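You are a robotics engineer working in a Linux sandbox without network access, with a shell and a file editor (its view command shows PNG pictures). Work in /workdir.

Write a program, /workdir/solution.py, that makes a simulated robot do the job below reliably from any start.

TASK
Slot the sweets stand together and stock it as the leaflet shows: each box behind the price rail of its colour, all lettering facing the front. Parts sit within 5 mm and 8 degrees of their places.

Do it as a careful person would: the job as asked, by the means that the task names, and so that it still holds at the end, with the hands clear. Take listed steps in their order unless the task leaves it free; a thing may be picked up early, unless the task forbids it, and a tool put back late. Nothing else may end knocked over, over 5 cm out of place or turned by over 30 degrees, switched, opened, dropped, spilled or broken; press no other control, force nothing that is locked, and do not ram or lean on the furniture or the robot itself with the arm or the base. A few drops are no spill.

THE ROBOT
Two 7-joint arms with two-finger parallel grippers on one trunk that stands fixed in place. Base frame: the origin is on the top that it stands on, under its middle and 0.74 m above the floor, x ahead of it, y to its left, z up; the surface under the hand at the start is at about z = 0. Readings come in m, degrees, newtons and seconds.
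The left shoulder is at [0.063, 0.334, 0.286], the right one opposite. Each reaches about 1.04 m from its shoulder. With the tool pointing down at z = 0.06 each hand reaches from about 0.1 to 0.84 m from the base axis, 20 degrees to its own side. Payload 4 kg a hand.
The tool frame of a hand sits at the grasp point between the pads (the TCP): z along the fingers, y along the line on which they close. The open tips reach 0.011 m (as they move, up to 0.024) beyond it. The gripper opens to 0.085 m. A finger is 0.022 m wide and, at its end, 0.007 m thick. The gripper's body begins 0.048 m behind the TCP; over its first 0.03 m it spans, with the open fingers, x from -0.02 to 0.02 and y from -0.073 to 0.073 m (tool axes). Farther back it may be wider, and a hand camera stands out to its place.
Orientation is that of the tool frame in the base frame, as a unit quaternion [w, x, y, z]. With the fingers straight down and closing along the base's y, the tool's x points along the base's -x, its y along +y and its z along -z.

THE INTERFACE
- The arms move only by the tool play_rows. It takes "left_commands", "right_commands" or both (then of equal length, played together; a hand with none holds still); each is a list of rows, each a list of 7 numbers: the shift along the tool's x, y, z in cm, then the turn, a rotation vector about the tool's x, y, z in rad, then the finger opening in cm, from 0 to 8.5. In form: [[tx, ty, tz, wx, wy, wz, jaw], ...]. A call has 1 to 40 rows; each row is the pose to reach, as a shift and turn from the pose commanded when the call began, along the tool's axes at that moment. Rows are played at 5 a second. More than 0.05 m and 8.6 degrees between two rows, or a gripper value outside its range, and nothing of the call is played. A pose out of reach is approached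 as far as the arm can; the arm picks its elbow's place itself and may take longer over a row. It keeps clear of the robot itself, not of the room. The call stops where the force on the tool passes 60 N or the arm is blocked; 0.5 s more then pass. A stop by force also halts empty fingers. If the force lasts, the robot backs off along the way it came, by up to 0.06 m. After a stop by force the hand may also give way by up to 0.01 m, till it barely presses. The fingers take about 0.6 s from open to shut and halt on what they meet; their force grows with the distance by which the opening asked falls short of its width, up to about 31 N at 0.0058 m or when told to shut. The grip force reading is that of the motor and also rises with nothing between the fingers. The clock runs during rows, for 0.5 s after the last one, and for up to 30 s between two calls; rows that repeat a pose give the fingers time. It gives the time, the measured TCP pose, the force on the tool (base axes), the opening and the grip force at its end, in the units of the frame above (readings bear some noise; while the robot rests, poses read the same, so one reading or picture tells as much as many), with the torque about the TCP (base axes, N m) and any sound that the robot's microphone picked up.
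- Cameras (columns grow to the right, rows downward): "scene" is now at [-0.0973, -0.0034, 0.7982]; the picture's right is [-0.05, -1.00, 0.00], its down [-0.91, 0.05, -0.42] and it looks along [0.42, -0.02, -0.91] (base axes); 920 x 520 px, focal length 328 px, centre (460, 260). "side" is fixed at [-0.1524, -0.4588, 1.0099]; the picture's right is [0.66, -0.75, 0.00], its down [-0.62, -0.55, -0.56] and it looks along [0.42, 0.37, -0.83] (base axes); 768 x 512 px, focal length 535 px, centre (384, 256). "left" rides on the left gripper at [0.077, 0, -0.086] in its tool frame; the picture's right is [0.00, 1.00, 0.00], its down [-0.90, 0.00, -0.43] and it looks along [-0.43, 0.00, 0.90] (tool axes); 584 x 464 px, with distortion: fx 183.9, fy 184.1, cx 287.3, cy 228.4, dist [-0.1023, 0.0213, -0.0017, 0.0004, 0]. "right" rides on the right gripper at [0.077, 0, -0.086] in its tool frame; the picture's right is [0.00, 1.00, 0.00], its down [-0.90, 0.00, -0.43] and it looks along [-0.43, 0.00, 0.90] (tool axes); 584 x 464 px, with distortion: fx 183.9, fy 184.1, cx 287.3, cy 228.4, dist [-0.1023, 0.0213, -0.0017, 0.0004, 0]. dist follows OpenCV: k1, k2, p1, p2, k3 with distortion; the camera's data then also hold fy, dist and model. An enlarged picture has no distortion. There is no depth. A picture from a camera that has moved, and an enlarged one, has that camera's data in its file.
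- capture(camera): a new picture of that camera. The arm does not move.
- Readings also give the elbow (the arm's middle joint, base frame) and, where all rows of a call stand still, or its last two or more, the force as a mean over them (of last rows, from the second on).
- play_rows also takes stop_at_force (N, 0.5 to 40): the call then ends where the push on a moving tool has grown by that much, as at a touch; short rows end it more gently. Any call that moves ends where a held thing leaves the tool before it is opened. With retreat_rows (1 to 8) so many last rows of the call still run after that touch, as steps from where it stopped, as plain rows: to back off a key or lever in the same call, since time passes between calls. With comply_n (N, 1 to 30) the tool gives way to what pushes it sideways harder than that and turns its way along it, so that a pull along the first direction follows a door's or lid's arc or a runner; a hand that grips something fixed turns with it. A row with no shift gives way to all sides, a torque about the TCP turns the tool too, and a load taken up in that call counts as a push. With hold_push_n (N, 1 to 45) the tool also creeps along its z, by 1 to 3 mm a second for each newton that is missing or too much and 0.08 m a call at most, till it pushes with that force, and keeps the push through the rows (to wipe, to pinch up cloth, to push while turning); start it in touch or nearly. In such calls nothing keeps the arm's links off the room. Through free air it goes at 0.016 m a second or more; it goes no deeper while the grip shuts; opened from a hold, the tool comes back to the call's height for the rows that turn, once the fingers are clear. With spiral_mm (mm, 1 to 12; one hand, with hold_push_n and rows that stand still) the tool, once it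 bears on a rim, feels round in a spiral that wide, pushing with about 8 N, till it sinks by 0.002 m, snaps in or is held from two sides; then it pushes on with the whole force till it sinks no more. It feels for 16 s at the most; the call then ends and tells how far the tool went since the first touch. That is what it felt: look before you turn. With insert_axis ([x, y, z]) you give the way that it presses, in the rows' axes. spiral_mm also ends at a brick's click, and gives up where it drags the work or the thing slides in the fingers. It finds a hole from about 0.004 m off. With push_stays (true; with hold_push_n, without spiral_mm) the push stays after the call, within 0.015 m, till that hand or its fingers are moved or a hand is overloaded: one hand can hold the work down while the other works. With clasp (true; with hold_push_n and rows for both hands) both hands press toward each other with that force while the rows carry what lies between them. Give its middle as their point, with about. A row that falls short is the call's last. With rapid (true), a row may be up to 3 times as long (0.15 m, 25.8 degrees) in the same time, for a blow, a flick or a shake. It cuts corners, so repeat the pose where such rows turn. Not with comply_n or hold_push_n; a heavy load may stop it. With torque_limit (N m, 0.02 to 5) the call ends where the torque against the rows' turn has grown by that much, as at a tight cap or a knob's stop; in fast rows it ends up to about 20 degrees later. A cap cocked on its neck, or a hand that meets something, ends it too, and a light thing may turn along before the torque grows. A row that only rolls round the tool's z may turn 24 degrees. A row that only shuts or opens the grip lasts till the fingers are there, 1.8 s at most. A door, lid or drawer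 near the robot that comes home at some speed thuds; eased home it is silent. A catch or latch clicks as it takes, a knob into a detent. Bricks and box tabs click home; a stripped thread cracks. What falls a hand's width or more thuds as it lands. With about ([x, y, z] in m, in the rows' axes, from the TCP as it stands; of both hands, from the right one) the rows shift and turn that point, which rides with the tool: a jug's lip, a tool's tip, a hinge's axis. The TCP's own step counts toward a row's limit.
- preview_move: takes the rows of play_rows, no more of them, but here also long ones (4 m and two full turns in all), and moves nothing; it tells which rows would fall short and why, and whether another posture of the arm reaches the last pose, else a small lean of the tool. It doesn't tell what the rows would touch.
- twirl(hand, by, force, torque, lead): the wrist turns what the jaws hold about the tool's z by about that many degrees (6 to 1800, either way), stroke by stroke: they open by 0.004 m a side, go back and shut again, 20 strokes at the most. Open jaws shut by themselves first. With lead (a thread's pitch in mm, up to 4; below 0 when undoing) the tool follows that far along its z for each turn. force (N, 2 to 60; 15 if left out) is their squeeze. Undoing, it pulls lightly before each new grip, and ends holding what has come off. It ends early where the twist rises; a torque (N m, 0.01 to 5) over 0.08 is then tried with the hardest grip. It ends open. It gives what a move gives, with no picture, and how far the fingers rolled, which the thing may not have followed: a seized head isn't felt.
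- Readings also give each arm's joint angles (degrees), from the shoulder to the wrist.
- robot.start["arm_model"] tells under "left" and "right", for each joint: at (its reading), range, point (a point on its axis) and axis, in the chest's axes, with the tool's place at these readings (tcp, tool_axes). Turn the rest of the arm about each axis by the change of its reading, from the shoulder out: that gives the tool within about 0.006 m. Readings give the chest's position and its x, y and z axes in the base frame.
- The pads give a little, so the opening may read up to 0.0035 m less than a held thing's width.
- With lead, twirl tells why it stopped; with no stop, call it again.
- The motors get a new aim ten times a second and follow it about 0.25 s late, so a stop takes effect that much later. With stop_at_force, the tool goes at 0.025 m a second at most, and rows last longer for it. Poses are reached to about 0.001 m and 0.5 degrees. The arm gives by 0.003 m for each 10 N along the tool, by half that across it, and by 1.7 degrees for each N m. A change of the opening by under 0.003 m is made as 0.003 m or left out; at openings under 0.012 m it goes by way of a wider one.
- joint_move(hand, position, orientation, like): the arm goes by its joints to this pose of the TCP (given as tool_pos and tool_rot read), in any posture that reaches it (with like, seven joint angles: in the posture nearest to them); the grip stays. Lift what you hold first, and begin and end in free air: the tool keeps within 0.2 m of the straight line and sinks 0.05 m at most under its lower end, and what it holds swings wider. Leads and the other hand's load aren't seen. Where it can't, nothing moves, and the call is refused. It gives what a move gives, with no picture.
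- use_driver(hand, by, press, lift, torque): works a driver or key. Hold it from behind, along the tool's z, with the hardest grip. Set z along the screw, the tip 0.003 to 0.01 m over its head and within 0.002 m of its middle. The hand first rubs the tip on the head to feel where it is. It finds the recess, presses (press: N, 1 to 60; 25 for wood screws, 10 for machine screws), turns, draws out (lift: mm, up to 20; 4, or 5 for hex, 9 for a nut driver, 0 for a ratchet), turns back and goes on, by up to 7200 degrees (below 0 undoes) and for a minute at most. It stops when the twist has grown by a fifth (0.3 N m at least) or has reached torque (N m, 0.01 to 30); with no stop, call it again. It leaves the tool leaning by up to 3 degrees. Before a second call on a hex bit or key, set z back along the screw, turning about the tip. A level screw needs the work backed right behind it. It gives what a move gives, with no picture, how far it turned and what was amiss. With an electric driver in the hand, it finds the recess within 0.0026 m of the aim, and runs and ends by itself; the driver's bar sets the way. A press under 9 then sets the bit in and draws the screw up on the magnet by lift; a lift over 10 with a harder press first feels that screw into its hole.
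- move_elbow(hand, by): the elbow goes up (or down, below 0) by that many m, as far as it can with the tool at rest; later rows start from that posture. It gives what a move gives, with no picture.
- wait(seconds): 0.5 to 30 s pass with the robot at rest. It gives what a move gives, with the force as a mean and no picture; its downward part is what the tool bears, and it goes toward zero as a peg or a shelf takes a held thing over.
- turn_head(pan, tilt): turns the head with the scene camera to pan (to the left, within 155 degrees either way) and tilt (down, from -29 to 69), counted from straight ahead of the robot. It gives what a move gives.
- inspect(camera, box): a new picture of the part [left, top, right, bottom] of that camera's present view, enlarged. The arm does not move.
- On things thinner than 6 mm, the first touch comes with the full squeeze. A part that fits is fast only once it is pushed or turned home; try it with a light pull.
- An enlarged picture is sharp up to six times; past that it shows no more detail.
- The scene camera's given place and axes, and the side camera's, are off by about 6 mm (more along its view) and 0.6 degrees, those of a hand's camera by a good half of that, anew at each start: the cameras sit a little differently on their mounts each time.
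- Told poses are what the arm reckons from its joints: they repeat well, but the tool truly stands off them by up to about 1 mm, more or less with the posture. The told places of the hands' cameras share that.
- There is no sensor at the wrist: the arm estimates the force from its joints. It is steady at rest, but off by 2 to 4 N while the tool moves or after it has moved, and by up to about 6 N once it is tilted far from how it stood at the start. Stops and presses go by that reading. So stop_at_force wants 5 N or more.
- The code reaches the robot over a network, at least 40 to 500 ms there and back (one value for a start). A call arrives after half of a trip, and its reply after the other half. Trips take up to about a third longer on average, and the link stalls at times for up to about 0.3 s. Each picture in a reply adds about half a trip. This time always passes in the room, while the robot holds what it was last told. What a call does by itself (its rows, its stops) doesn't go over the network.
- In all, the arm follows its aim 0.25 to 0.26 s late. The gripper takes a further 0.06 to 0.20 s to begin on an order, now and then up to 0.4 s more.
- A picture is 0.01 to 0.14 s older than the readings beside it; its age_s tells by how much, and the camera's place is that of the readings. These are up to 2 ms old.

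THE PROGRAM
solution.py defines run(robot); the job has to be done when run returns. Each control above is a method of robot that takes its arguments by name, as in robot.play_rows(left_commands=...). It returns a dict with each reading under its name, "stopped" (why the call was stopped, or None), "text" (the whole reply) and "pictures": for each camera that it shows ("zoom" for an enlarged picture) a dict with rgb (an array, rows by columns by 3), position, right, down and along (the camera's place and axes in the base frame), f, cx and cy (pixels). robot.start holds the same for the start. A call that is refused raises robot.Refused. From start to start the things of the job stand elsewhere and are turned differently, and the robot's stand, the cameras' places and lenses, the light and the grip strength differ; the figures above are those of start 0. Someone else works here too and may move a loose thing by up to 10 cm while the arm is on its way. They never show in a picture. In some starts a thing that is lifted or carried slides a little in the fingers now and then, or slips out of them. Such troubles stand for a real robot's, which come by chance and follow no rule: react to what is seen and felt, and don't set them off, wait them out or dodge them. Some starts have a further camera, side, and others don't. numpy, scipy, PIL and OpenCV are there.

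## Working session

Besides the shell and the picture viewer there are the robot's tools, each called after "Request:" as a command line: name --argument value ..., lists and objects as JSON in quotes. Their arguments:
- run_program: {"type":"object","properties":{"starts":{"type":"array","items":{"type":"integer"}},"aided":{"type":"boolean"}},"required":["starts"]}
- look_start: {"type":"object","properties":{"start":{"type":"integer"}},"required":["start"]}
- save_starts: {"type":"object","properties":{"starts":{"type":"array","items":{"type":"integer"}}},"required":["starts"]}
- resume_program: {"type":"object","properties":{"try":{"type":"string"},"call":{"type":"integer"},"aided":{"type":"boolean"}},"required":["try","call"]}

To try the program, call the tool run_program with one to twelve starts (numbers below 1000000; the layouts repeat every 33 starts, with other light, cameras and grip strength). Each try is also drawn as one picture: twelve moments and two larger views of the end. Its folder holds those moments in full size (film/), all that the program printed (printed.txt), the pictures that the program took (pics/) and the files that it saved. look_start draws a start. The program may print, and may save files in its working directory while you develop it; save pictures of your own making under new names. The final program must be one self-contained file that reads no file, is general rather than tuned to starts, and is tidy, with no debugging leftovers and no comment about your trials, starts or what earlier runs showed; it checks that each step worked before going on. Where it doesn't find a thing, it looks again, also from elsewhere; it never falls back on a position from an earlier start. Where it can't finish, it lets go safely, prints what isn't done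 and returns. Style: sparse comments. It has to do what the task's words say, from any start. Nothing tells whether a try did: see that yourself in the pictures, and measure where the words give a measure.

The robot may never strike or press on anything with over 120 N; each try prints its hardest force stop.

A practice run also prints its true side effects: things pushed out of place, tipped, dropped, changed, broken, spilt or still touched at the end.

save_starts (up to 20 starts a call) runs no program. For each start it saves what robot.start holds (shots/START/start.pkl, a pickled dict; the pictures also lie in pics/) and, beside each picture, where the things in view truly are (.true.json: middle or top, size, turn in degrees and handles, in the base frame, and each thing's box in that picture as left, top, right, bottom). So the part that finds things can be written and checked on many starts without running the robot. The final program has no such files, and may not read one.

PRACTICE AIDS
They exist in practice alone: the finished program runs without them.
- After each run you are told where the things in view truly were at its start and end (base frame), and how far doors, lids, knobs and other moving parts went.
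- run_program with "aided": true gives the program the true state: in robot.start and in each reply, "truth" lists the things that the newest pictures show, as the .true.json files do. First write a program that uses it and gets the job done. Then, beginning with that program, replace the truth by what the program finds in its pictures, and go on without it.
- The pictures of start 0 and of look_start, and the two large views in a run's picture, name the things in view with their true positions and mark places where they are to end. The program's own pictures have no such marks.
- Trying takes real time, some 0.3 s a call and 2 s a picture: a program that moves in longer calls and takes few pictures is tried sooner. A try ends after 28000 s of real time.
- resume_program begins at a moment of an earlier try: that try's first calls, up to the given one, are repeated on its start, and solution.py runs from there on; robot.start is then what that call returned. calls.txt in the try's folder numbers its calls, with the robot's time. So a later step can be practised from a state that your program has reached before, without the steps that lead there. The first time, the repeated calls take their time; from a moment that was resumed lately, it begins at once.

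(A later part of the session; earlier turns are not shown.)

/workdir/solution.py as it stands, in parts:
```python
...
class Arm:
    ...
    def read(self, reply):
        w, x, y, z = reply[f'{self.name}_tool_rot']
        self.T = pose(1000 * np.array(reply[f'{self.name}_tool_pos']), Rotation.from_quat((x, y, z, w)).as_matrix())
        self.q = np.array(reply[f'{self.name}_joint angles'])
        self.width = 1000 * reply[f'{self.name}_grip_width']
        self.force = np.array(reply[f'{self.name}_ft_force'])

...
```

```bash
cd /workdir && cat src/p6_job.py src/p9_run.py src/dev.py; cat build.py lg.sh
```

```text
# ---------------------------------------------------------------- the job

# For each long part: the axis along which it lies, and how far from the middle its two ends enter.
ENDS = {'side': (X, 102.), 'rail': (Y, 85.), 'shelf': (Y, SIDE_Y), 'header': (Y, SIDE_Y), 'box': (Y, 20.)}
LEAD = 7.
DITHER = (0, 0, .8, -.8, 0, 1.5, -1.5, 0)


class Job(Bench):

    # ------------------------------------------------------------ choosing what to do

    def cheapest(self, parts, goals, banned=(), leans=(25, 55)):
        arms = self.body.arms
        tolls = {arm: 3. * (self.body.other(arm).T[2, 3] < 500) for arm in arms}
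        for lean in leans:
            plans = [best_plan(part, goals, {a: self.room(a, part, other=self.body.other(a).rest(lean)) for a in arms},
                               tolls, banned) for part in parts]
            if any(plans):
                plan = min(filter(None, plans), key=lambda p: p.cost)
                plan.rest = lean
                return plan
        return None

    def free_spots(self, part):
        """Poses on the table where the part would stand well clear of everything."""
        x, y = self.base.T[:2, 3]
        spots = [T for kind, T in self.vacated if kind == part.kind]
        spots += sorted((flat(px, y + dy, 0, 0) for px in np.arange(130, x + 31, 30) for dy in np.arange(-480, 481, 30)),
                        key=lambda T: norm(T[:2, 3] - (250, 0)))
        others = Solid.join([self.scenery(part), self.backdrop(), Solid.of((x - 135, x + 125, y - 135, y + 135, 0, 200))])
        posts = np.vstack([MAST[:5]] + [arm.kin.spheres(arm.q)[0, :5] for arm in self.body.arms])
        frames = Solid.join(SHAPES[kind].solid.at(T) for kind, T in self.vacated if kind == 'shelf')
        taken = []
        for T in spots:
            solid = part.shape.solid.at(T)
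            if solid.gap(others) > 22 and solid.gap_to_spheres(posts) > 60 \
                    and all(apart(T, other)[0] > 50 for other in taken) \
                    and (T[2, 3] > 2 or solid.distance(self.clutter).min(initial=99) > 25 and solid.gap(frames) > 10):
                taken.append(T)
                yield T

    def aside(self, part, seat, banned):
        """A plan that sets the part down on the table; with a seat, so that it can be taken from there to that."""
        lying = part.T
        for T in itertools.islice(self.free_spots(part), 8):
            goals = [(T @ turn(Z, a), (0,)) for a in ((0, 180) if T[2, 3] < 2 else (0,))]
            plan = self.cheapest([part], goals, banned)
            if plan:
                part.T = plan.goal
                onward = seat is None or self.cheapest([part], seat.goals())
                part.T = lying
                if onward:
                    plan.final = False
                    return plan
        return None

    def plan(self, seat, banned):
        way = SHAPES[seat.kind].solid.at([shift(z=h) @ seat.goal() for h in (0, 15, 30)])
        parts = [p for p in self.loose() if (p.kind, p.colour) == (seat.kind, seat.colour)]
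        blocking = [p for p in self.loose() if p.solid().gap(way) < 1]
        if not parts:
            raise Setback(f'no {seat.colour} {seat.kind} is in sight')
        if blocking:
            parts = blocking[:1]
        fitting = [p for p in parts if (p.kind, p.colour) == (seat.kind, seat.colour)]
        plan = self.cheapest(fitting, seat.goals(), banned)
        if plan:
            return plan
        neighbours = [p for p in self.loose() if p not in parts and p.solid().gap(Solid.join(q.solid() for q in parts)) < 38]
        for part in parts + neighbours:
            plan = part.kind in ('box', 'shelf') and self.aside(part, seat if part in fitting else None, banned)
            if plan:
                return plan
        raise Setback(f'there is no way to bring a {seat.colour} {seat.kind} to its place')

    # ------------------------------------------------------------ taking a part

    def shown(self, name, P):
        """Those of the points that the robot doesn't hide from the camera."""
        hands, arms = self.body.blockers()
        eye = self.body.camera_pose(name)[:3, 3]
        seen = ~(hands.hides(eye, P) | spheres_hide(arms, eye, P))
        return P[seen] if seen.sum() > 3 else P

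    def examine(self, arm, part, spot):
        """Measures a part under the hand, and its neighbours; tells whether it is still there."""
        body = self.body
        near = [p for p in self.loose() if p is not part and p.solid().gap(part.solid(), 70.) < 70]
        view = body.look(arm.name, self.shown(arm.name, np.vstack([apply(part.T, part.shape.points), patch(spot, 70, 70)])))
        found = self.track(part, view)
        gone = [p for p in near if self.in_view(p, view) > .25 and not self.track(p, view)]
        keep('pick', view, [part] + near, None, self)  #D
        if not found:
            self.parts.remove(part)
        if gone or not found:
            if self.review([body.look(arm.name, patch(spot, 220, 220))], gone):
                self.hunt()
                return False
        return found

    def fetch(self, seat):
        body, banned = self.body, set()
        for _ in range(8):
            plan = self.plan(seat, banned)
            arm, part, grasp = plan.arm, plan.part, plan.grasp
            note('plan', seat.name, arm.name, 'cost %.1f' % plan.cost, 'at', np.round(untwist(part.T)), 'G', np.round(grasp.G[:3, 3]), np.round(grasp.G[:3, 2], 2), np.round(grasp.G[:3, 0], 1), plan.opening, plan.lean, plan.rest, '' if plan.final else 'ASIDE %s' % untwist(plan.goal))  #D
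            self.rest(body.other(arm), plan.rest)
            body.set_jaw(arm, plan.opening)
            self.go(arm, plan.pick)
            expected = part.T
            if not self.examine(arm, part, (part.T @ grasp.G)[:3, 3]):
                continue
            moved, turned = apart(expected, part.T)
            if moved > 20 or turned > 15 or pick_gap(self.room(arm, part), part, grasp, plan.opening) < 1.5:
                continue
            if not body.reaches(arm, part.T @ grasp.G):
                note('  out of reach')  #D
                banned.add((arm, grasp))
                continue
            self.take(arm, part, grasp)
            return plan
        raise Setback(f'there is no hold on a {seat.colour} {seat.kind}')

    def grip(self, arm, part, grasp):
        self.body.set_jaw(arm, grasp.width - 3.2 if part.kind == 'box' else 0)
        return -2.5 < arm.width - grasp.width < 2

    def take(self, arm, part, grasp):
        body, T, up, opening = self.body, part.T @ grasp.G, upward(part), arm.jaw
        body.move(arm, pose(48 * up) @ T)
        for _ in range(2):
            if body.move(arm, T, 5., stop_at_force=9) or (arm.T - T)[:3, 3] @ up < 3:
                break
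        else:
            body.move(arm, pose(HOVER * up) @ T)
            raise Setback(f'the fingers met something on their way to the {part}')
        if not self.grip(arm, part, grasp):
            note('  width', arm.width)  #D
            body.set_jaw(arm, opening)
            body.move(arm, pose(HOVER * up) @ T)
            raise Setback(f'the fingers did not close on the {part}')
        note('  gripped', round(arm.width, 1), arm.force, untwist(inv(T) @ arm.T))  #D
        self.vacated.append((part.kind, part.T))
        arm.held, arm.held_width, arm.grasp = part, arm.width, grasp
        arm.grip = twist(untwist(inv(arm.T) @ T) * (1, 0, 1, 0, 1, 0)) @ inv(grasp.G)
        body.play(arm, [pose(h * up) @ arm.aim for h in (3, 9, 18, 32, 48, HOVER)])

    def let_go(self, arm):
        """Opens a little first, so that a thin part that is flicked falls back upright."""
        body, grasp, part = self.body, arm.grasp, arm.held
        arm.held = None
        if part.kind == 'side':
            body.play(arm, [arm.aim] * 4, jaw=12.5)
        body.set_jaw(arm, grasp.release)
        body.play(arm, [shift(z=h) @ arm.aim for h in (6, 18, 38, HOVER)])

    def set_down(self, arm, goal, posture):
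        T = goal @ inv(arm.grip)
        self.go(arm, arm.kin.solve(shift(z=HOVER) @ T, posture)[0][0])
        self.body.move(arm, shift(z=25) @ T, 20)
        self.body.move(arm, shift(z=-2) @ T, 4, stop_at_force=7)
        part = arm.held
        self.let_go(arm)
        part.T = goal

    # ------------------------------------------------------------ measuring at the stand

    def witness(self, arm, P):
        """A second view of the points, from the head or from the other hand."""
        scenery = self.scenery(arm.held).grown(-1)
        hands, arms = self.body.blockers()

        def worth(name):
            T = self.body.camera_pose(name)
            inside = unit(apply(inv(T), P))[:, 2] > .65
            return np.mean(inside & ~Solid.join([hands, scenery]).hides(T[:3, 3], P) & ~spheres_hide(arms, T[:3, 3], P))
        for name in sorted(('scene', self.body.other(arm).name), key=worth, reverse=True):
            if worth(name) > .15:
                view = self.body.look(name, np.vstack([P, self.base.solid().corners()]))
                share, amount = self.register(view, (4, 4, 4, .3, .3, .4))
                note('  witness', name, np.round((worth(name), share, amount), 2))  #D
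                if share > .45 and amount > 40:
                    return [view]
        return []

    def mend(self, views, part, freedom, spread, enough):
        """Searches for a better pose if the part's outline agrees poorly."""
        share = agreement(self.outlines(views, [part]))[0]
        if share < enough:
            before, v = part.T, freedom.v.copy()
            search(self.outlines(views, [part]), freedom, spread, (1.5, .9, .5))
            better, amount = agreement(self.outlines(views, [part]))
            if better < share + .05 or amount < 12:
                part.T, freedom.v = before, v

    def sight(self, arm, seat, part):
        """Measures the part, held or let go, together with the stand; gives the share of its outline that is found."""
        self.level()
        own = apply(part.T, part.shape.points)
        around = apply(seat.goal(), part.shape.solid.grown(14).corners())
        near = np.vstack([apply(s.part.T, s.part.shape.points) for s in seat.supports])
        view = self.body.look(arm.name, self.shown(arm.name, np.vstack([own, around, near])))
        firm = [p for p in self.firm() if p is not part]
        whole = Freedom(self.stand() + [part] * (not arm.held and not part.seat), (2, 2, 1.5, .15, .15, .3), self.base.T)
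        search(self.outlines([view], firm), whole, (4, 4, 2.5, .2, .2, .6), (1.5, .8))
        refine(self.outlines([view], firm), [whole])
        views = [view]
        if part.kind != 'box':
            hidden = near[~view.shows(near, Solid.of())]
            views += self.witness(arm, hidden if len(seat.supports) == 2 and arm.held and len(hidden) else own)
        freedoms = [whole] + [Freedom([v], (3, 3, 3, .2, .2, .2)) for v in views[1:]]
        for p in firm[1:]:
            freedoms.append(Freedom([p], np.add(PLAY[p.kind], (0, 0, .15, .05, .05, 0))))
            if p.kind == 'side' and len(seat.supports) == 2:
                self.mend(views, p, freedoms[-1], (0, 0, 0, 4.5, 0, 0), .8)
                freedoms[-1].v[:] = 0
        if arm.held:
            play = Freedom([part], (3, .4, 3, .2, 2.5, .2), arm.T @ shift(z=12))
            self.mend(views, part, play, (4, 1, 5, .4, 3, .4), 1.)
            self.mend(views, part, play, (14, 1, 14, .4, 14, .4), .7)
        else:
            play = Freedom([part], np.add(PLAY[part.kind], (1, 1, 2, 1, 1, .3)))
            self.mend(views, part, play, 2 * play.sigma, .85)
        found = play.v.copy()  #D
        play.v *= .3
        for reaches in ((1.5, 1.), (.7, .5)):
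            refine(self.outlines(views, firm + [part]), freedoms + [play], reaches)
        if arm.held:
            arm.grip = inv(arm.T) @ part.T
        note('  sight whole', whole.v, 'play', play.v + .7 * found, 'leans', np.array([p.seat.error(p.T)[3] for p in firm if p.kind == 'side']), 'spare %.1f' % seat.spare(), 'error', seat.error(part.T))  #D
        for v in views: keep('sight', v, firm + [part], (*agreement(self.outlines([v], [part])), *agreement(self.outlines([v], firm))), self)  #D
        return agreement(self.outlines(views, [part]))[0]

    # ------------------------------------------------------------ putting a part in its place

    def align(self, arm, target, point):
        """Brings a point of the held part over its target by the arm's readings, coming from above each time."""
        for _ in range(3):
            off = apply(target, point) - apply(arm.held.T, point)
            note('    align', off)  #D
            if abs(off[1]) < .45 and abs(off[0]) < .8:
                return
            aim = pose(off * (.8, .8, 0)) @ arm.aim
            self.body.play(arm, [shift(z=h) @ aim for h in (2, 2, 1, 0)])

    def offer(self, arm, seat, lean, dither):
        """Lowers the part into its seat, one end ahead of the other; tells how high it has stayed."""
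        body, part = self.body, arm.held
        goal = seat.nearest(part.T)
        axis, half = ENDS[part.kind]
        on_tabs, hand = len(seat.supports) == 2, inv(arm.grip)
        axis = axis * (np.sign(hand[:3, 0 if on_tabs else 3] @ axis) or 1)
        across = np.cross(Z, axis)
        slope = 0 if part.kind == 'box' else np.degrees(LEAD / 2 / half)

        def at(height, slide=0., tilt=0., aside=0.):
            end = pose(half * axis)
            return (goal @ pose(slide * axis + aside * across + height * Z) @ turn(Y, -lean)
                    @ end @ turn(across, tilt) @ inv(end))
        first, second = (seat.spare() / 2, dither - seat.spare() / 2) if on_tabs else (-2., 1.) if slope else (0., 0.)
        entry = at(seat.depth + 3, first, slope)
        above = shift(z=max(0., (part.T - entry)[2, 3])) @ entry
        body.play(arm, body.line(arm.aim, above @ hand, 20) + body.line(above @ hand, shift(z=3) @ entry @ hand, 15)
                  + [shift(z=h) @ entry @ hand for h in (1.5, 0)])
        if on_tabs:
            self.align(arm, entry, half * axis)
        trim = pose((arm.aim - entry @ hand)[:3, 3] * (on_tabs, on_tabs, 0))
        heights = np.linspace(seat.depth + 2, seat.depth - LEAD / 2, 6 if on_tabs else 13)
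        sway = (0 if on_tabs else 1.) * np.exp(.5j * np.pi * np.arange(len(heights)))
        sway[-1] = 0
        body.play(arm, [trim @ at(h, first + s.real * (not slope), slope, s.imag + dither * (not on_tabs)) @ hand
                        for h, s in zip(heights, sway)])
        lag = (arm.T - arm.aim)[2, 3]
        note('    entered', seat.error(part.T), 'lag %.1f' % lag, arm.force)  #D
        if lag > 2 and arm.force[2] > 5:
            return seat.depth
        way = [at(heights[-1], second, slope)] * 2 + [at(heights[-1] - k * .3, second, slope * (1 - k / 5)) for k in range(1, 6)]
        way = (way if slope else []) + [at(h, 0) for h in np.arange(heights[-1] - 3, 0, -2.)] + [at(-.8)]
        if not body.play(arm, [trim @ T @ hand for T in way], stop_at_force=12) \
                and 2 < seat.error(part.T)[2] < seat.depth - 5:
            body.move(arm, trim @ at(-.8) @ hand, 1.5, stop_at_force=16)
        note('    pushed', seat.error(part.T), arm.force)  #D
        return seat.error(part.T)[2]

    def straighten(self, arm, seat, part, held_at):
        """Takes a leaning side between the fingers once more."""
        for _ in range(3):
            if abs(seat.error(part.T)[3]) < 1.2:
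                return
            self.body.set_jaw(arm, 36)
            self.body.move(arm, shift(z=2) @ held_at, 5, stop_at_force=8)
            self.grip(arm, part, arm.grasp)
            arm.held, arm.grip = part, inv(held_at) @ seat.goal()
            self.let_go(arm)
            part.T = seat.goal()
            self.sight(arm, seat, part)

    def place(self, seat, plan):
        body, arm, part = self.body, plan.arm, plan.part
        hover = plan.goal @ shift(-18 * (part.kind == 'shelf'), 0, HOVER) @ turn(Y, -plan.lean) @ inv(arm.grip)
        self.go(arm, arm.kin.solve(hover, plan.place)[0][0])
        for dither in DITHER:
            self.sight(arm, seat, part)
            high = self.offer(arm, seat, plan.lean, dither)
            if high < 2.2:
                break
            body.move(arm, shift(z=seat.depth + 16 - seat.error(part.T)[2]) @ arm.aim, 8)
        else:
            raise Setback(f'the {seat.name} does not go in')
        held_at = arm.aim
        self.let_go(arm)
        part.T = seat.nearest(part.T)
        share = self.sight(arm, seat, part)
        if part.kind == 'side':
            self.straighten(arm, seat, part, held_at)
        error = abs(seat.error(part.T))
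        note('PLACED', seat.name, seat.error(part.T), round(share, 2))  #D
        if error[:3].max() > 3 or error[3:].max() > 6.5:
            raise Setback(f'the {seat.name} does not sit in its place')
        part.seat, seat.part = seat, part

    # ------------------------------------------------------------ the whole job

    def recover(self, setback):
        if isinstance(setback, Dropped):
            self.parts.remove(setback.part)
            keep('dropped', self.body.look(setback.arm.name, patch(setback.arm.T[:3, 3], 250, 250)), [], untwist(setback.arm.T))  #D
        for arm in self.body.arms:
            if arm.held:
                kind, T = self.vacated[-1]
                self.set_down(arm, T, arm.q)
        if isinstance(setback, Dropped) or len(self.parts) < len(self.seats):
            self.hunt()

    def fill(self, seat):
        for _ in range(6):
            try:
                plan = self.fetch(seat)
                if plan.final:
                    return self.place(seat, plan)
                self.set_down(plan.arm, plan.goal, plan.place)
            except Setback as setback:
                note('SETBACK', setback)  #D
                self.recover(setback)
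        raise Setback(f'the {seat.name} is not in its place')
def run(robot):
    job = Job(robot)
    job.survey()
    for seat in job.seats:
        job.fill(seat)
    for arm in job.body.arms:
        job.rest(arm)
import pickle, time, traceback, sys, base64, zlib, io
np.set_printoptions(suppress=True, precision=2, linewidth=220)
_LOG = open('log.txt', 'w'); _N = [0, 0, 0.]; _T0 = time.time()
def note(*a):
    print('[%d %.0fs %.0fs]' % (_N[0], _N[2], time.time() - _T0), *a, file=_LOG, flush=True)
def keep(tag, view, parts, info=None, job=None):
    im = np.clip(view.rgb[..., ::-1] * 105, 0, 255).astype(np.uint8)
    for p in parts:
        o = Outline(view, p, job.scenery(p) if job else Solid.of())
        if not len(o.points): continue
        off, clear = o.match(1.); near = (abs(off) < max(1., .7 * view.scale(p.centre()))) & (clear > .25)
        for uv, k in zip(view.project(o.world()), near):
            cv2.circle(im, tuple(np.int32(uv * 16)), 16, (255, 255, 0) if k else (255, 0, 255), -1, cv2.LINE_AA, 4)
    _N[1] += 1
    cv2.imwrite('k%03d_%03d_%s.jpg' % (_N[1], _N[0], tag.replace(' ', '_')), im)
    if isinstance(info, list) and info and isinstance(info[0], tuple) and isinstance(info[0][0], Part): info = [np.round(r[1:], 2) for r in info]
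    note('keep', _N[1], tag, np.round(info, 2) if isinstance(info, tuple) else info)
class _Rec:
    def __init__(s, robot):
        s.r = robot; s.start = robot.start; s.Refused = robot.Refused; s.f = open('replies.pkl', 'wb'); s.dump('start', {}, s.start)
    def dump(s, name, k, r):
        r = dict(r)
        if 'pictures' in r: r['pictures'] = {c: {a: b for a, b in p.items() if a != 'rgb'} for c, p in r['pictures'].items()}
        pickle.dump((name, k, r), s.f); s.f.flush()
    def __getattr__(s, name):
        def f(**k):
            try: r = getattr(s.r, name)(**k)
            except s.Refused as e:
                note('REFUSED', name, e); s.dump(name, k, {'refused': str(e)}); raise
            _N[0] += 1; _N[2] = r.get('t', _N[2]); s.dump(name, k, r)
            if r.get('stopped'): note('  stop:', name, r['stopped'][:150])
            t = r.get('text', '')
            if 'sound' in t or 'heard' in t: note('  text:', [l for l in t.splitlines() if 'sound' in l or 'heard' in l])
            return r
        return f
_run = run
def run(robot):
    try: _run(_Rec(robot))
    except BaseException:
        note(traceback.format_exc()); print(traceback.format_exc()[-600:])
    note('end'); print('sim %.0f s, real %.0f s, cpu %.0f' % (_N[2], time.time() - _T0, time.process_time()))
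import sys,re,glob
def source(dev=True):
    s='\n\n'.join(open(f).read() for f in sorted(glob.glob('/workdir/src/p*.py')))
    if not dev: s=''.join(l for l in s.splitlines(True) if not l.rstrip().endswith('#D'))
    return s
if __name__=='__main__':
    mode=sys.argv[1] if len(sys.argv)>1 else 'dev'
    if mode=='final': open('/workdir/solution.py','w').write(source(False))
    else:
        open('/workdir/sol.py','w').write(source()+'\n\ndef note(*a): pass\ndef keep(*a,**k): pass\n')
        if mode!='lib': open('/workdir/solution.py','w').write(source()+'\n\n'+open('/workdir/src/dev.py').read()+(open(sys.argv[2]).read() if len(sys.argv)>2 else ''))
#!/bin/bash
# lg.sh run pattern
grep -E "$2" runs/$1/log.txt | sed -E 's/array\(//g; s/\]\)/]/g; s/np.float64//g; s/ +/ /g; s/\[ /[/g; s/ [0-9]+s\]/]/' | cut -c1-${3:-200}
```

```bash
cd /workdir && python3 build.py dev && python3 -c "import ast;ast.parse(open('solution.py').read())"
```

```text
(no output)
```

Request:
run_program --starts '[2,10,12,16,1,3]'

```text
start 2: the program ran to its end; ended at 1518 s after 802 calls; force stops 0; side effects: none; picture: runs/009_start2/film.png
truly, at the start (base frame, m): stepped side middle [0.395, -0.47, 0.106], turned -69.0 degrees; stepped side middle [0.436, -0.454, 0.106], turned -69.0 degrees; white shelf middle [0.127, 0.172, 0.009], turned 16.0 degrees; red price rail middle [0.272, -0.516, 0.023], turned -69.0 degrees; toffee box middle [0.26, -0.104, 0.028], turned -93.0 degrees; toffee box middle [0.161, -0.277, 0.028], turned -59.0 degrees; toffee box middle [0.115, -0.066, 0.028], turned -124.0 degrees; white shelf middle [0.329, 0.181, 0.018], turned -102.0 degrees; green price rail middle [0.313, -0.501, 0.023], turned -69.0 degrees; mint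 box middle [0.272, -0.285, 0.028], turned -90.0 degrees; mint box middle [0.205, 0.024, 0.028], turned 112.0 degrees; mint box middle [0.221, -0.266, 0.028], turned -101.0 degrees; white shelf middle [0.467, 0.134, 0.013], turned -83.0 degrees; blue price rail middle [0.23, -0.532, 0.023], turned -69.0 degrees; gum box middle [0.271, 0.024, 0.028], turned -83.0 degrees; gum box middle [0.177, -0.176, 0.028], turned -101.0 degrees
truly, at the end (base frame, m): stepped side middle [0.412, -0.264, 0.11], turned -9.0 degrees; stepped side middle [0.442, -0.069, 0.11], turned -9.0 degrees; white shelf middle [0.415, -0.164, 0.082], turned -99.0 degrees; red price rail middle [0.292, -0.058, 0.002], turned -100.0 degrees; toffee box middle [0.37, -0.094, 0.074], turned -99.0 degrees; toffee box middle [0.351, -0.217, 0.074], turned 80.0 degrees; toffee box middle [0.361, -0.156, 0.074], turned -99.0 degrees; white shelf middle [0.356, -0.155, 0.046], turned -99.0 degrees; green price rail middle [0.394, -0.16, 0.093], turned -99.0 degrees; mint box middle [0.419, -0.164, 0.11], turned -99.0 degrees; mint box middle [0.256, -0.16, 0.017], turned 38.0 degrees; mint box middle [0.428, -0.105, 0.11], turned -99.0 degrees; white shelf middle [0.517, -0.138, 0.077], turned -43.0 degrees; blue price rail middle [0.479, -0.254, 0.024], turned 170.0 degrees; gum box middle [0.455, -0.214, 0.039], turned -74.0 degrees; gum box middle [0.467, -0.167, 0.05], turned -74.0 degrees
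sim 1518 s, real 4536 s, cpu 113

start 10: the program ran to its end; ended at 619 s after 398 calls; force stops 0; side effects: none; picture: runs/009_start10/film.png
truly, at the start (base frame, m): stepped side middle [0.402, -0.385, 0.106], turned -84.0 degrees; stepped side middle [0.446, -0.38, 0.106], turned -84.0 degrees; white shelf middle [0.047, 0.156, 0.006], turned -159.0 degrees; red price rail middle [0.271, -0.4, 0.023], turned -84.0 degrees; toffee box middle [0.255, 0.002, 0.028], turned -90.0 degrees; toffee box middle [0.144, -0.186, 0.028], turned -99.0 degrees; toffee box middle [0.135, 0.033, 0.028], turned -77.0 degrees; white shelf middle [0.325, 0.277, 0.018], turned -100.0 degrees; green price rail middle [0.315, -0.395, 0.023], turned -84.0 degrees; mint box middle [0.316, -0.199, 0.028], turned -108.0 degrees; mint box middle [0.197, 0.101, 0.028], turned -81.0 degrees; mint box middle [0.249, -0.163, 0.028], turned -114.0 degrees; white shelf middle [0.414, 0.261, 0.018], turned -100.0 degrees; blue price rail middle [0.227, -0.404, 0.023], turned -84.0 degrees; gum box middle [0.271, 0.088, 0.028], turned -97.0 degrees; gum box middle [0.193, -0.061, 0.028], turned -113.0 degrees
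truly, at the end (base frame, m): stepped side middle [0.417, -0.138, 0.11], turned 0.0 degrees; stepped side middle [0.417, 0.058, 0.11], turned 0.0 degrees; white shelf middle [0.465, -0.039, 0.118], turned -90.0 degrees; red price rail middle [0.324, -0.039, 0.057], turned -90.0 degrees; toffee box middle [0.35, 0.023, 0.074], turned -90.0 degrees; toffee box middle [0.351, -0.102, 0.074], turned -90.0 degrees; toffee box middle [0.352, -0.039, 0.074], turned -90.0 degrees; white shelf middle [0.346, -0.039, 0.046], turned -90.0 degrees; green price rail middle [0.383, -0.039, 0.093], turned -90.0 degrees; mint box middle [0.41, 0.023, 0.11], turned -90.0 degrees; mint box middle [0.41, -0.101, 0.11], turned -90.0 degrees; mint box middle [0.409, -0.04, 0.11], turned -90.0 degrees; white shelf middle [0.405, -0.039, 0.082], turned -90.0 degrees; blue price rail middle [0.442, -0.04, 0.129], turned -90.0 degrees; gum box middle [0.469, -0.102, 0.146], turned -91.0 degrees; gum box middle [0.47, -0.039, 0.146], turned -91.0 degrees
sim 619 s, real 1500 s, cpu 50

start 12: the program ran to its end; ended at 689 s after 422 calls; force stops 0; side effects: none; picture: runs/009_start12/film.png
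truly, at the start (base frame, m): stepped side middle [0.344, -0.459, 0.106], turned -75.0 degrees; stepped side middle [0.387, -0.448, 0.106], turned -75.0 degrees; white shelf middle [0.136, 0.145, 0.009], turned -133.0 degrees; red price rail middle [0.216, -0.492, 0.023], turned -75.0 degrees; toffee box middle [0.26, -0.104, 0.028], turned -93.0 degrees; toffee box middle [0.138, -0.184, 0.028], turned -174.0 degrees; toffee box middle [0.167, -0.001, 0.028], turned -64.0 degrees; white shelf middle [0.308, 0.116, 0.017], turned 97.0 degrees; green price rail middle [0.259, -0.481, 0.023], turned -75.0 degrees; mint box middle [0.254, -0.235, 0.028], turned -108.0 degrees; mint box middle [0.139, -0.119, 0.028], turned -63.0 degrees; mint box middle [0.174, -0.241, 0.028], turned -118.0 degrees; white shelf middle [0.476, 0.127, 0.006], turned 99.0 degrees; blue price rail middle [0.174, -0.503, 0.023], turned -75.0 degrees; gum box middle [0.272, -0.044, 0.028], turned -84.0 degrees; gum box middle [0.212, -0.163, 0.028], turned -93.0 degrees
truly, at the end (base frame, m): stepped side middle [0.416, -0.238, 0.11], turned 0.0 degrees; stepped side middle [0.418, -0.042, 0.11], turned 0.0 degrees; white shelf middle [0.344, -0.14, 0.046], turned -90.0 degrees; red price rail middle [0.323, -0.139, 0.057], turned -90.0 degrees; toffee box middle [0.349, -0.078, 0.074], turned -91.0 degrees; toffee box middle [0.348, -0.202, 0.074], turned -91.0 degrees; toffee box middle [0.349, -0.14, 0.074], turned -90.0 degrees; white shelf middle [0.404, -0.14, 0.082], turned -90.0 degrees; green price rail middle [0.383, -0.14, 0.093], turned -90.0 degrees; mint box middle [0.409, -0.078, 0.11], turned -91.0 degrees; mint box middle [0.408, -0.202, 0.11], turned -90.0 degrees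; mint box middle [0.409, -0.141, 0.11], turned -91.0 degrees; white shelf middle [0.465, -0.139, 0.118], turned -90.0 degrees; blue price rail middle [0.443, -0.139, 0.129], turned -90.0 degrees; gum box middle [0.47, -0.202, 0.146], turned 90.0 degrees; gum box middle [0.47, -0.078, 0.146], turned -91.0 degrees
sim 689 s, real 1638 s, cpu 55

start 16: the program ran to its end; ended at 619 s after 378 calls; force stops 0; side effects: none; picture: runs/009_start16/film.png
truly, at the start (base frame, m): stepped side middle [0.403, -0.197, 0.106], turned -107.0 degrees; stepped side middle [0.445, -0.21, 0.106], turned -107.0 degrees; white shelf middle [0.172, 0.541, 0.009], turned -39.0 degrees; red price rail middle [0.276, -0.159, 0.023], turned -107.0 degrees; toffee box middle [0.255, 0.207, 0.028], turned -89.0 degrees; toffee box middle [0.168, 0.019, 0.028], turned -75.0 degrees; toffee box middle [0.233, 0.345, 0.028], turned -176.0 degrees; white shelf middle [0.334, 0.494, 0.018], turned -89.0 degrees; green price rail middle [0.318, -0.171, 0.023], turned -107.0 degrees; mint box middle [0.255, 0.044, 0.028], turned -69.0 degrees; mint box middle [0.182, 0.239, 0.028], turned -83.0 degrees; mint box middle [0.199, 0.092, 0.028], turned -88.0 degrees; white shelf middle [0.424, 0.496, 0.018], turned -89.0 degrees; blue price rail middle [0.234, -0.146, 0.023], turned -107.0 degrees; gum box middle [0.254, 0.277, 0.028], turned -82.0 degrees; gum box middle [0.16, 0.164, 0.028], turned -93.0 degrees
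truly, at the end (base frame, m): stepped side middle [0.417, 0.062, 0.11], turned 0.0 degrees; stepped side middle [0.417, 0.258, 0.11], turned 0.0 degrees; white shelf middle [0.465, 0.16, 0.118], turned -90.0 degrees; red price rail middle [0.324, 0.16, 0.057], turned -90.0 degrees; toffee box middle [0.349, 0.221, 0.074], turned -90.0 degrees; toffee box middle [0.349, 0.159, 0.074], turned -90.0 degrees; toffee box middle [0.351, 0.098, 0.074], turned -90.0 degrees; white shelf middle [0.405, 0.16, 0.082], turned -90.0 degrees; green price rail middle [0.384, 0.16, 0.093], turned -90.0 degrees; mint box middle [0.41, 0.16, 0.11], turned -90.0 degrees; mint box middle [0.409, 0.097, 0.11], turned 90.0 degrees; mint box middle [0.409, 0.222, 0.11], turned -90.0 degrees; white shelf middle [0.345, 0.159, 0.046], turned -90.0 degrees; blue price rail middle [0.442, 0.16, 0.129], turned -90.0 degrees; gum box middle [0.469, 0.16, 0.146], turned -90.0 degrees; gum box middle [0.47, 0.222, 0.146], turned -90.0 degrees
sim 619 s, real 1512 s, cpu 50

start 1: the program ran to its end; ended at 705 s after 446 calls; force stops 0; side effects: none; picture: runs/009_start1/film.png
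truly, at the start (base frame, m): stepped side middle [0.368, -0.53, 0.106], turned -86.0 degrees; stepped side middle [0.412, -0.527, 0.106], turned -86.0 degrees; white shelf middle [0.093, 0.171, 0.013], turned -18.0 degrees; red price rail middle [0.236, -0.539, 0.023], turned -86.0 degrees; toffee box middle [0.194, -0.159, 0.028], turned -93.0 degrees; toffee box middle [0.081, -0.207, 0.028], turned -51.0 degrees; toffee box middle [0.189, 0.0, 0.028], turned -102.0 degrees; white shelf middle [0.28, 0.115, 0.018], turned -90.0 degrees; green price rail middle [0.28, -0.536, 0.023], turned -86.0 degrees; mint box middle [0.177, -0.337, 0.028], turned -73.0 degrees; mint box middle [0.122, -0.06, 0.028], turned -100.0 degrees; mint box middle [0.147, -0.273, 0.028], turned 66.0 degrees; white shelf middle [0.37, 0.115, 0.018], turned -90.0 degrees; blue price rail middle [0.193, -0.542, 0.023], turned -86.0 degrees; gum box middle [0.21, -0.071, 0.028], turned -96.0 degrees; gum box middle [0.141, -0.178, 0.028], turned -96.0 degrees
truly, at the end (base frame, m): stepped side middle [0.367, -0.288, 0.11], turned 0.0 degrees; stepped side middle [0.367, -0.092, 0.11], turned 0.0 degrees; white shelf middle [0.415, -0.19, 0.118], turned -90.0 degrees; red price rail middle [0.274, -0.191, 0.057], turned -90.0 degrees; toffee box middle [0.194, -0.159, 0.028], turned -93.0 degrees; toffee box middle [0.081, -0.207, 0.028], turned -51.0 degrees; toffee box middle [0.189, 0.0, 0.028], turned -102.0 degrees; white shelf middle [0.355, -0.19, 0.082], turned -90.0 degrees; green price rail middle [0.333, -0.19, 0.093], turned -90.0 degrees; mint box middle [0.176, -0.327, 0.028], turned -80.0 degrees; mint box middle [0.359, -0.128, 0.11], turned -90.0 degrees; mint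 box middle [0.359, -0.19, 0.11], turned -90.0 degrees; white shelf middle [0.295, -0.191, 0.046], turned -90.0 degrees; blue price rail middle [0.393, -0.19, 0.129], turned -90.0 degrees; gum box middle [0.42, -0.252, 0.146], turned -90.0 degrees; gum box middle [0.42, -0.19, 0.146], turned -90.0 degrees
Traceback (most recent call last):
  File "solution.py", line 1811, in run
    try: _run(_Rec(robot))
         ~~~~^^^^^^^^^^^^^
  File "solution.py", line 1769, in run
    job.fill(seat)
    ~~~~~~~~^^^^^^
  File "solution.py", line 1762, in fill
    raise Setback(f'the {seat.name} is not in its place')
<run_path>.Setback: the right green box is not in its place

sim 705 s, real 1699 s, cpu 51

start 3: the program ran to its end; ended at 47 s after 21 calls; force stops 0; side effects: none; picture: runs/009_start3/film.png
truly, at the start (base frame, m): stepped side middle [0.408, -0.561, 0.106], turned -68.0 degrees; stepped side middle [0.449, -0.545, 0.106], turned -68.0 degrees; white shelf middle [0.177, 0.052, 0.013], turned -64.0 degrees; red price rail middle [0.285, -0.61, 0.023], turned -68.0 degrees; toffee box middle [0.26, -0.204, 0.028], turned -93.0 degrees; toffee box middle [0.181, -0.383, 0.028], turned -82.0 degrees; toffee box middle [0.121, -0.155, 0.028], turned -109.0 degrees; white shelf middle [0.321, 0.043, 0.018], turned -84.0 degrees; green price rail middle [0.326, -0.593, 0.023], turned -68.0 degrees; mint box middle [0.266, -0.368, 0.028], turned -102.0 degrees; mint box middle [0.177, -0.099, 0.028], turned -96.0 degrees; mint box middle [0.172, -0.289, 0.028], turned -109.0 degrees; white shelf middle [0.416, 0.087, 0.018], turned -67.0 degrees; blue price rail middle [0.244, -0.626, 0.023], turned -68.0 degrees; gum box middle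 [0.249, -0.138, 0.028], turned -82.0 degrees; gum box middle [0.18, -0.18, 0.028], turned 166.0 degrees
truly, at the end (base frame, m): stepped side middle [0.408, -0.561, 0.106], turned -68.0 degrees; stepped side middle [0.449, -0.545, 0.106], turned -68.0 degrees; white shelf middle [0.177, 0.052, 0.013], turned -64.0 degrees; red price rail middle [0.285, -0.61, 0.023], turned -68.0 degrees; toffee box middle [0.26, -0.204, 0.028], turned -93.0 degrees; toffee box middle [0.181, -0.383, 0.028], turned -82.0 degrees; toffee box middle [0.121, -0.155, 0.028], turned -109.0 degrees; white shelf middle [0.321, 0.043, 0.018], turned -84.0 degrees; green price rail middle [0.326, -0.593, 0.023], turned -68.0 degrees; mint box middle [0.266, -0.368, 0.028], turned -102.0 degrees; mint box middle [0.177, -0.099, 0.028], turned -96.0 degrees; mint box middle [0.172, -0.289, 0.028], turned -109.0 degrees; white shelf middle [0.416, 0.087, 0.018], turned -67.0 degrees; blue price rail middle [0.244, -0.626, 0.023], turned -68.0 degrees; gum box middle [0.249, -0.138, 0.028], turned -82.0 degrees; gum box middle [0.18, -0.18, 0.028], turned 166.0 degrees
Traceback (most recent call last):
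  File "solution.py", line 1811, in run
    try: _run(_Rec(robot))
         ~~~~^^^^^^^^^^^^^
  File "solution.py", line 1767, in run
    job.survey()
    ~~~~~~~~~~^^
  File "solution.py", line 1377, in survey
    self.calibrate(arm)
    ~~~~~~~~~~~~~~^^^^^
  File "solution.py", line 1306, in calibrate
    raise Setback(f'the {arm.name} camera does not show the base well')
<run_path>.Setback: the right camera does not show the base well

sim 47 s, real 106 s, cpu 4
```

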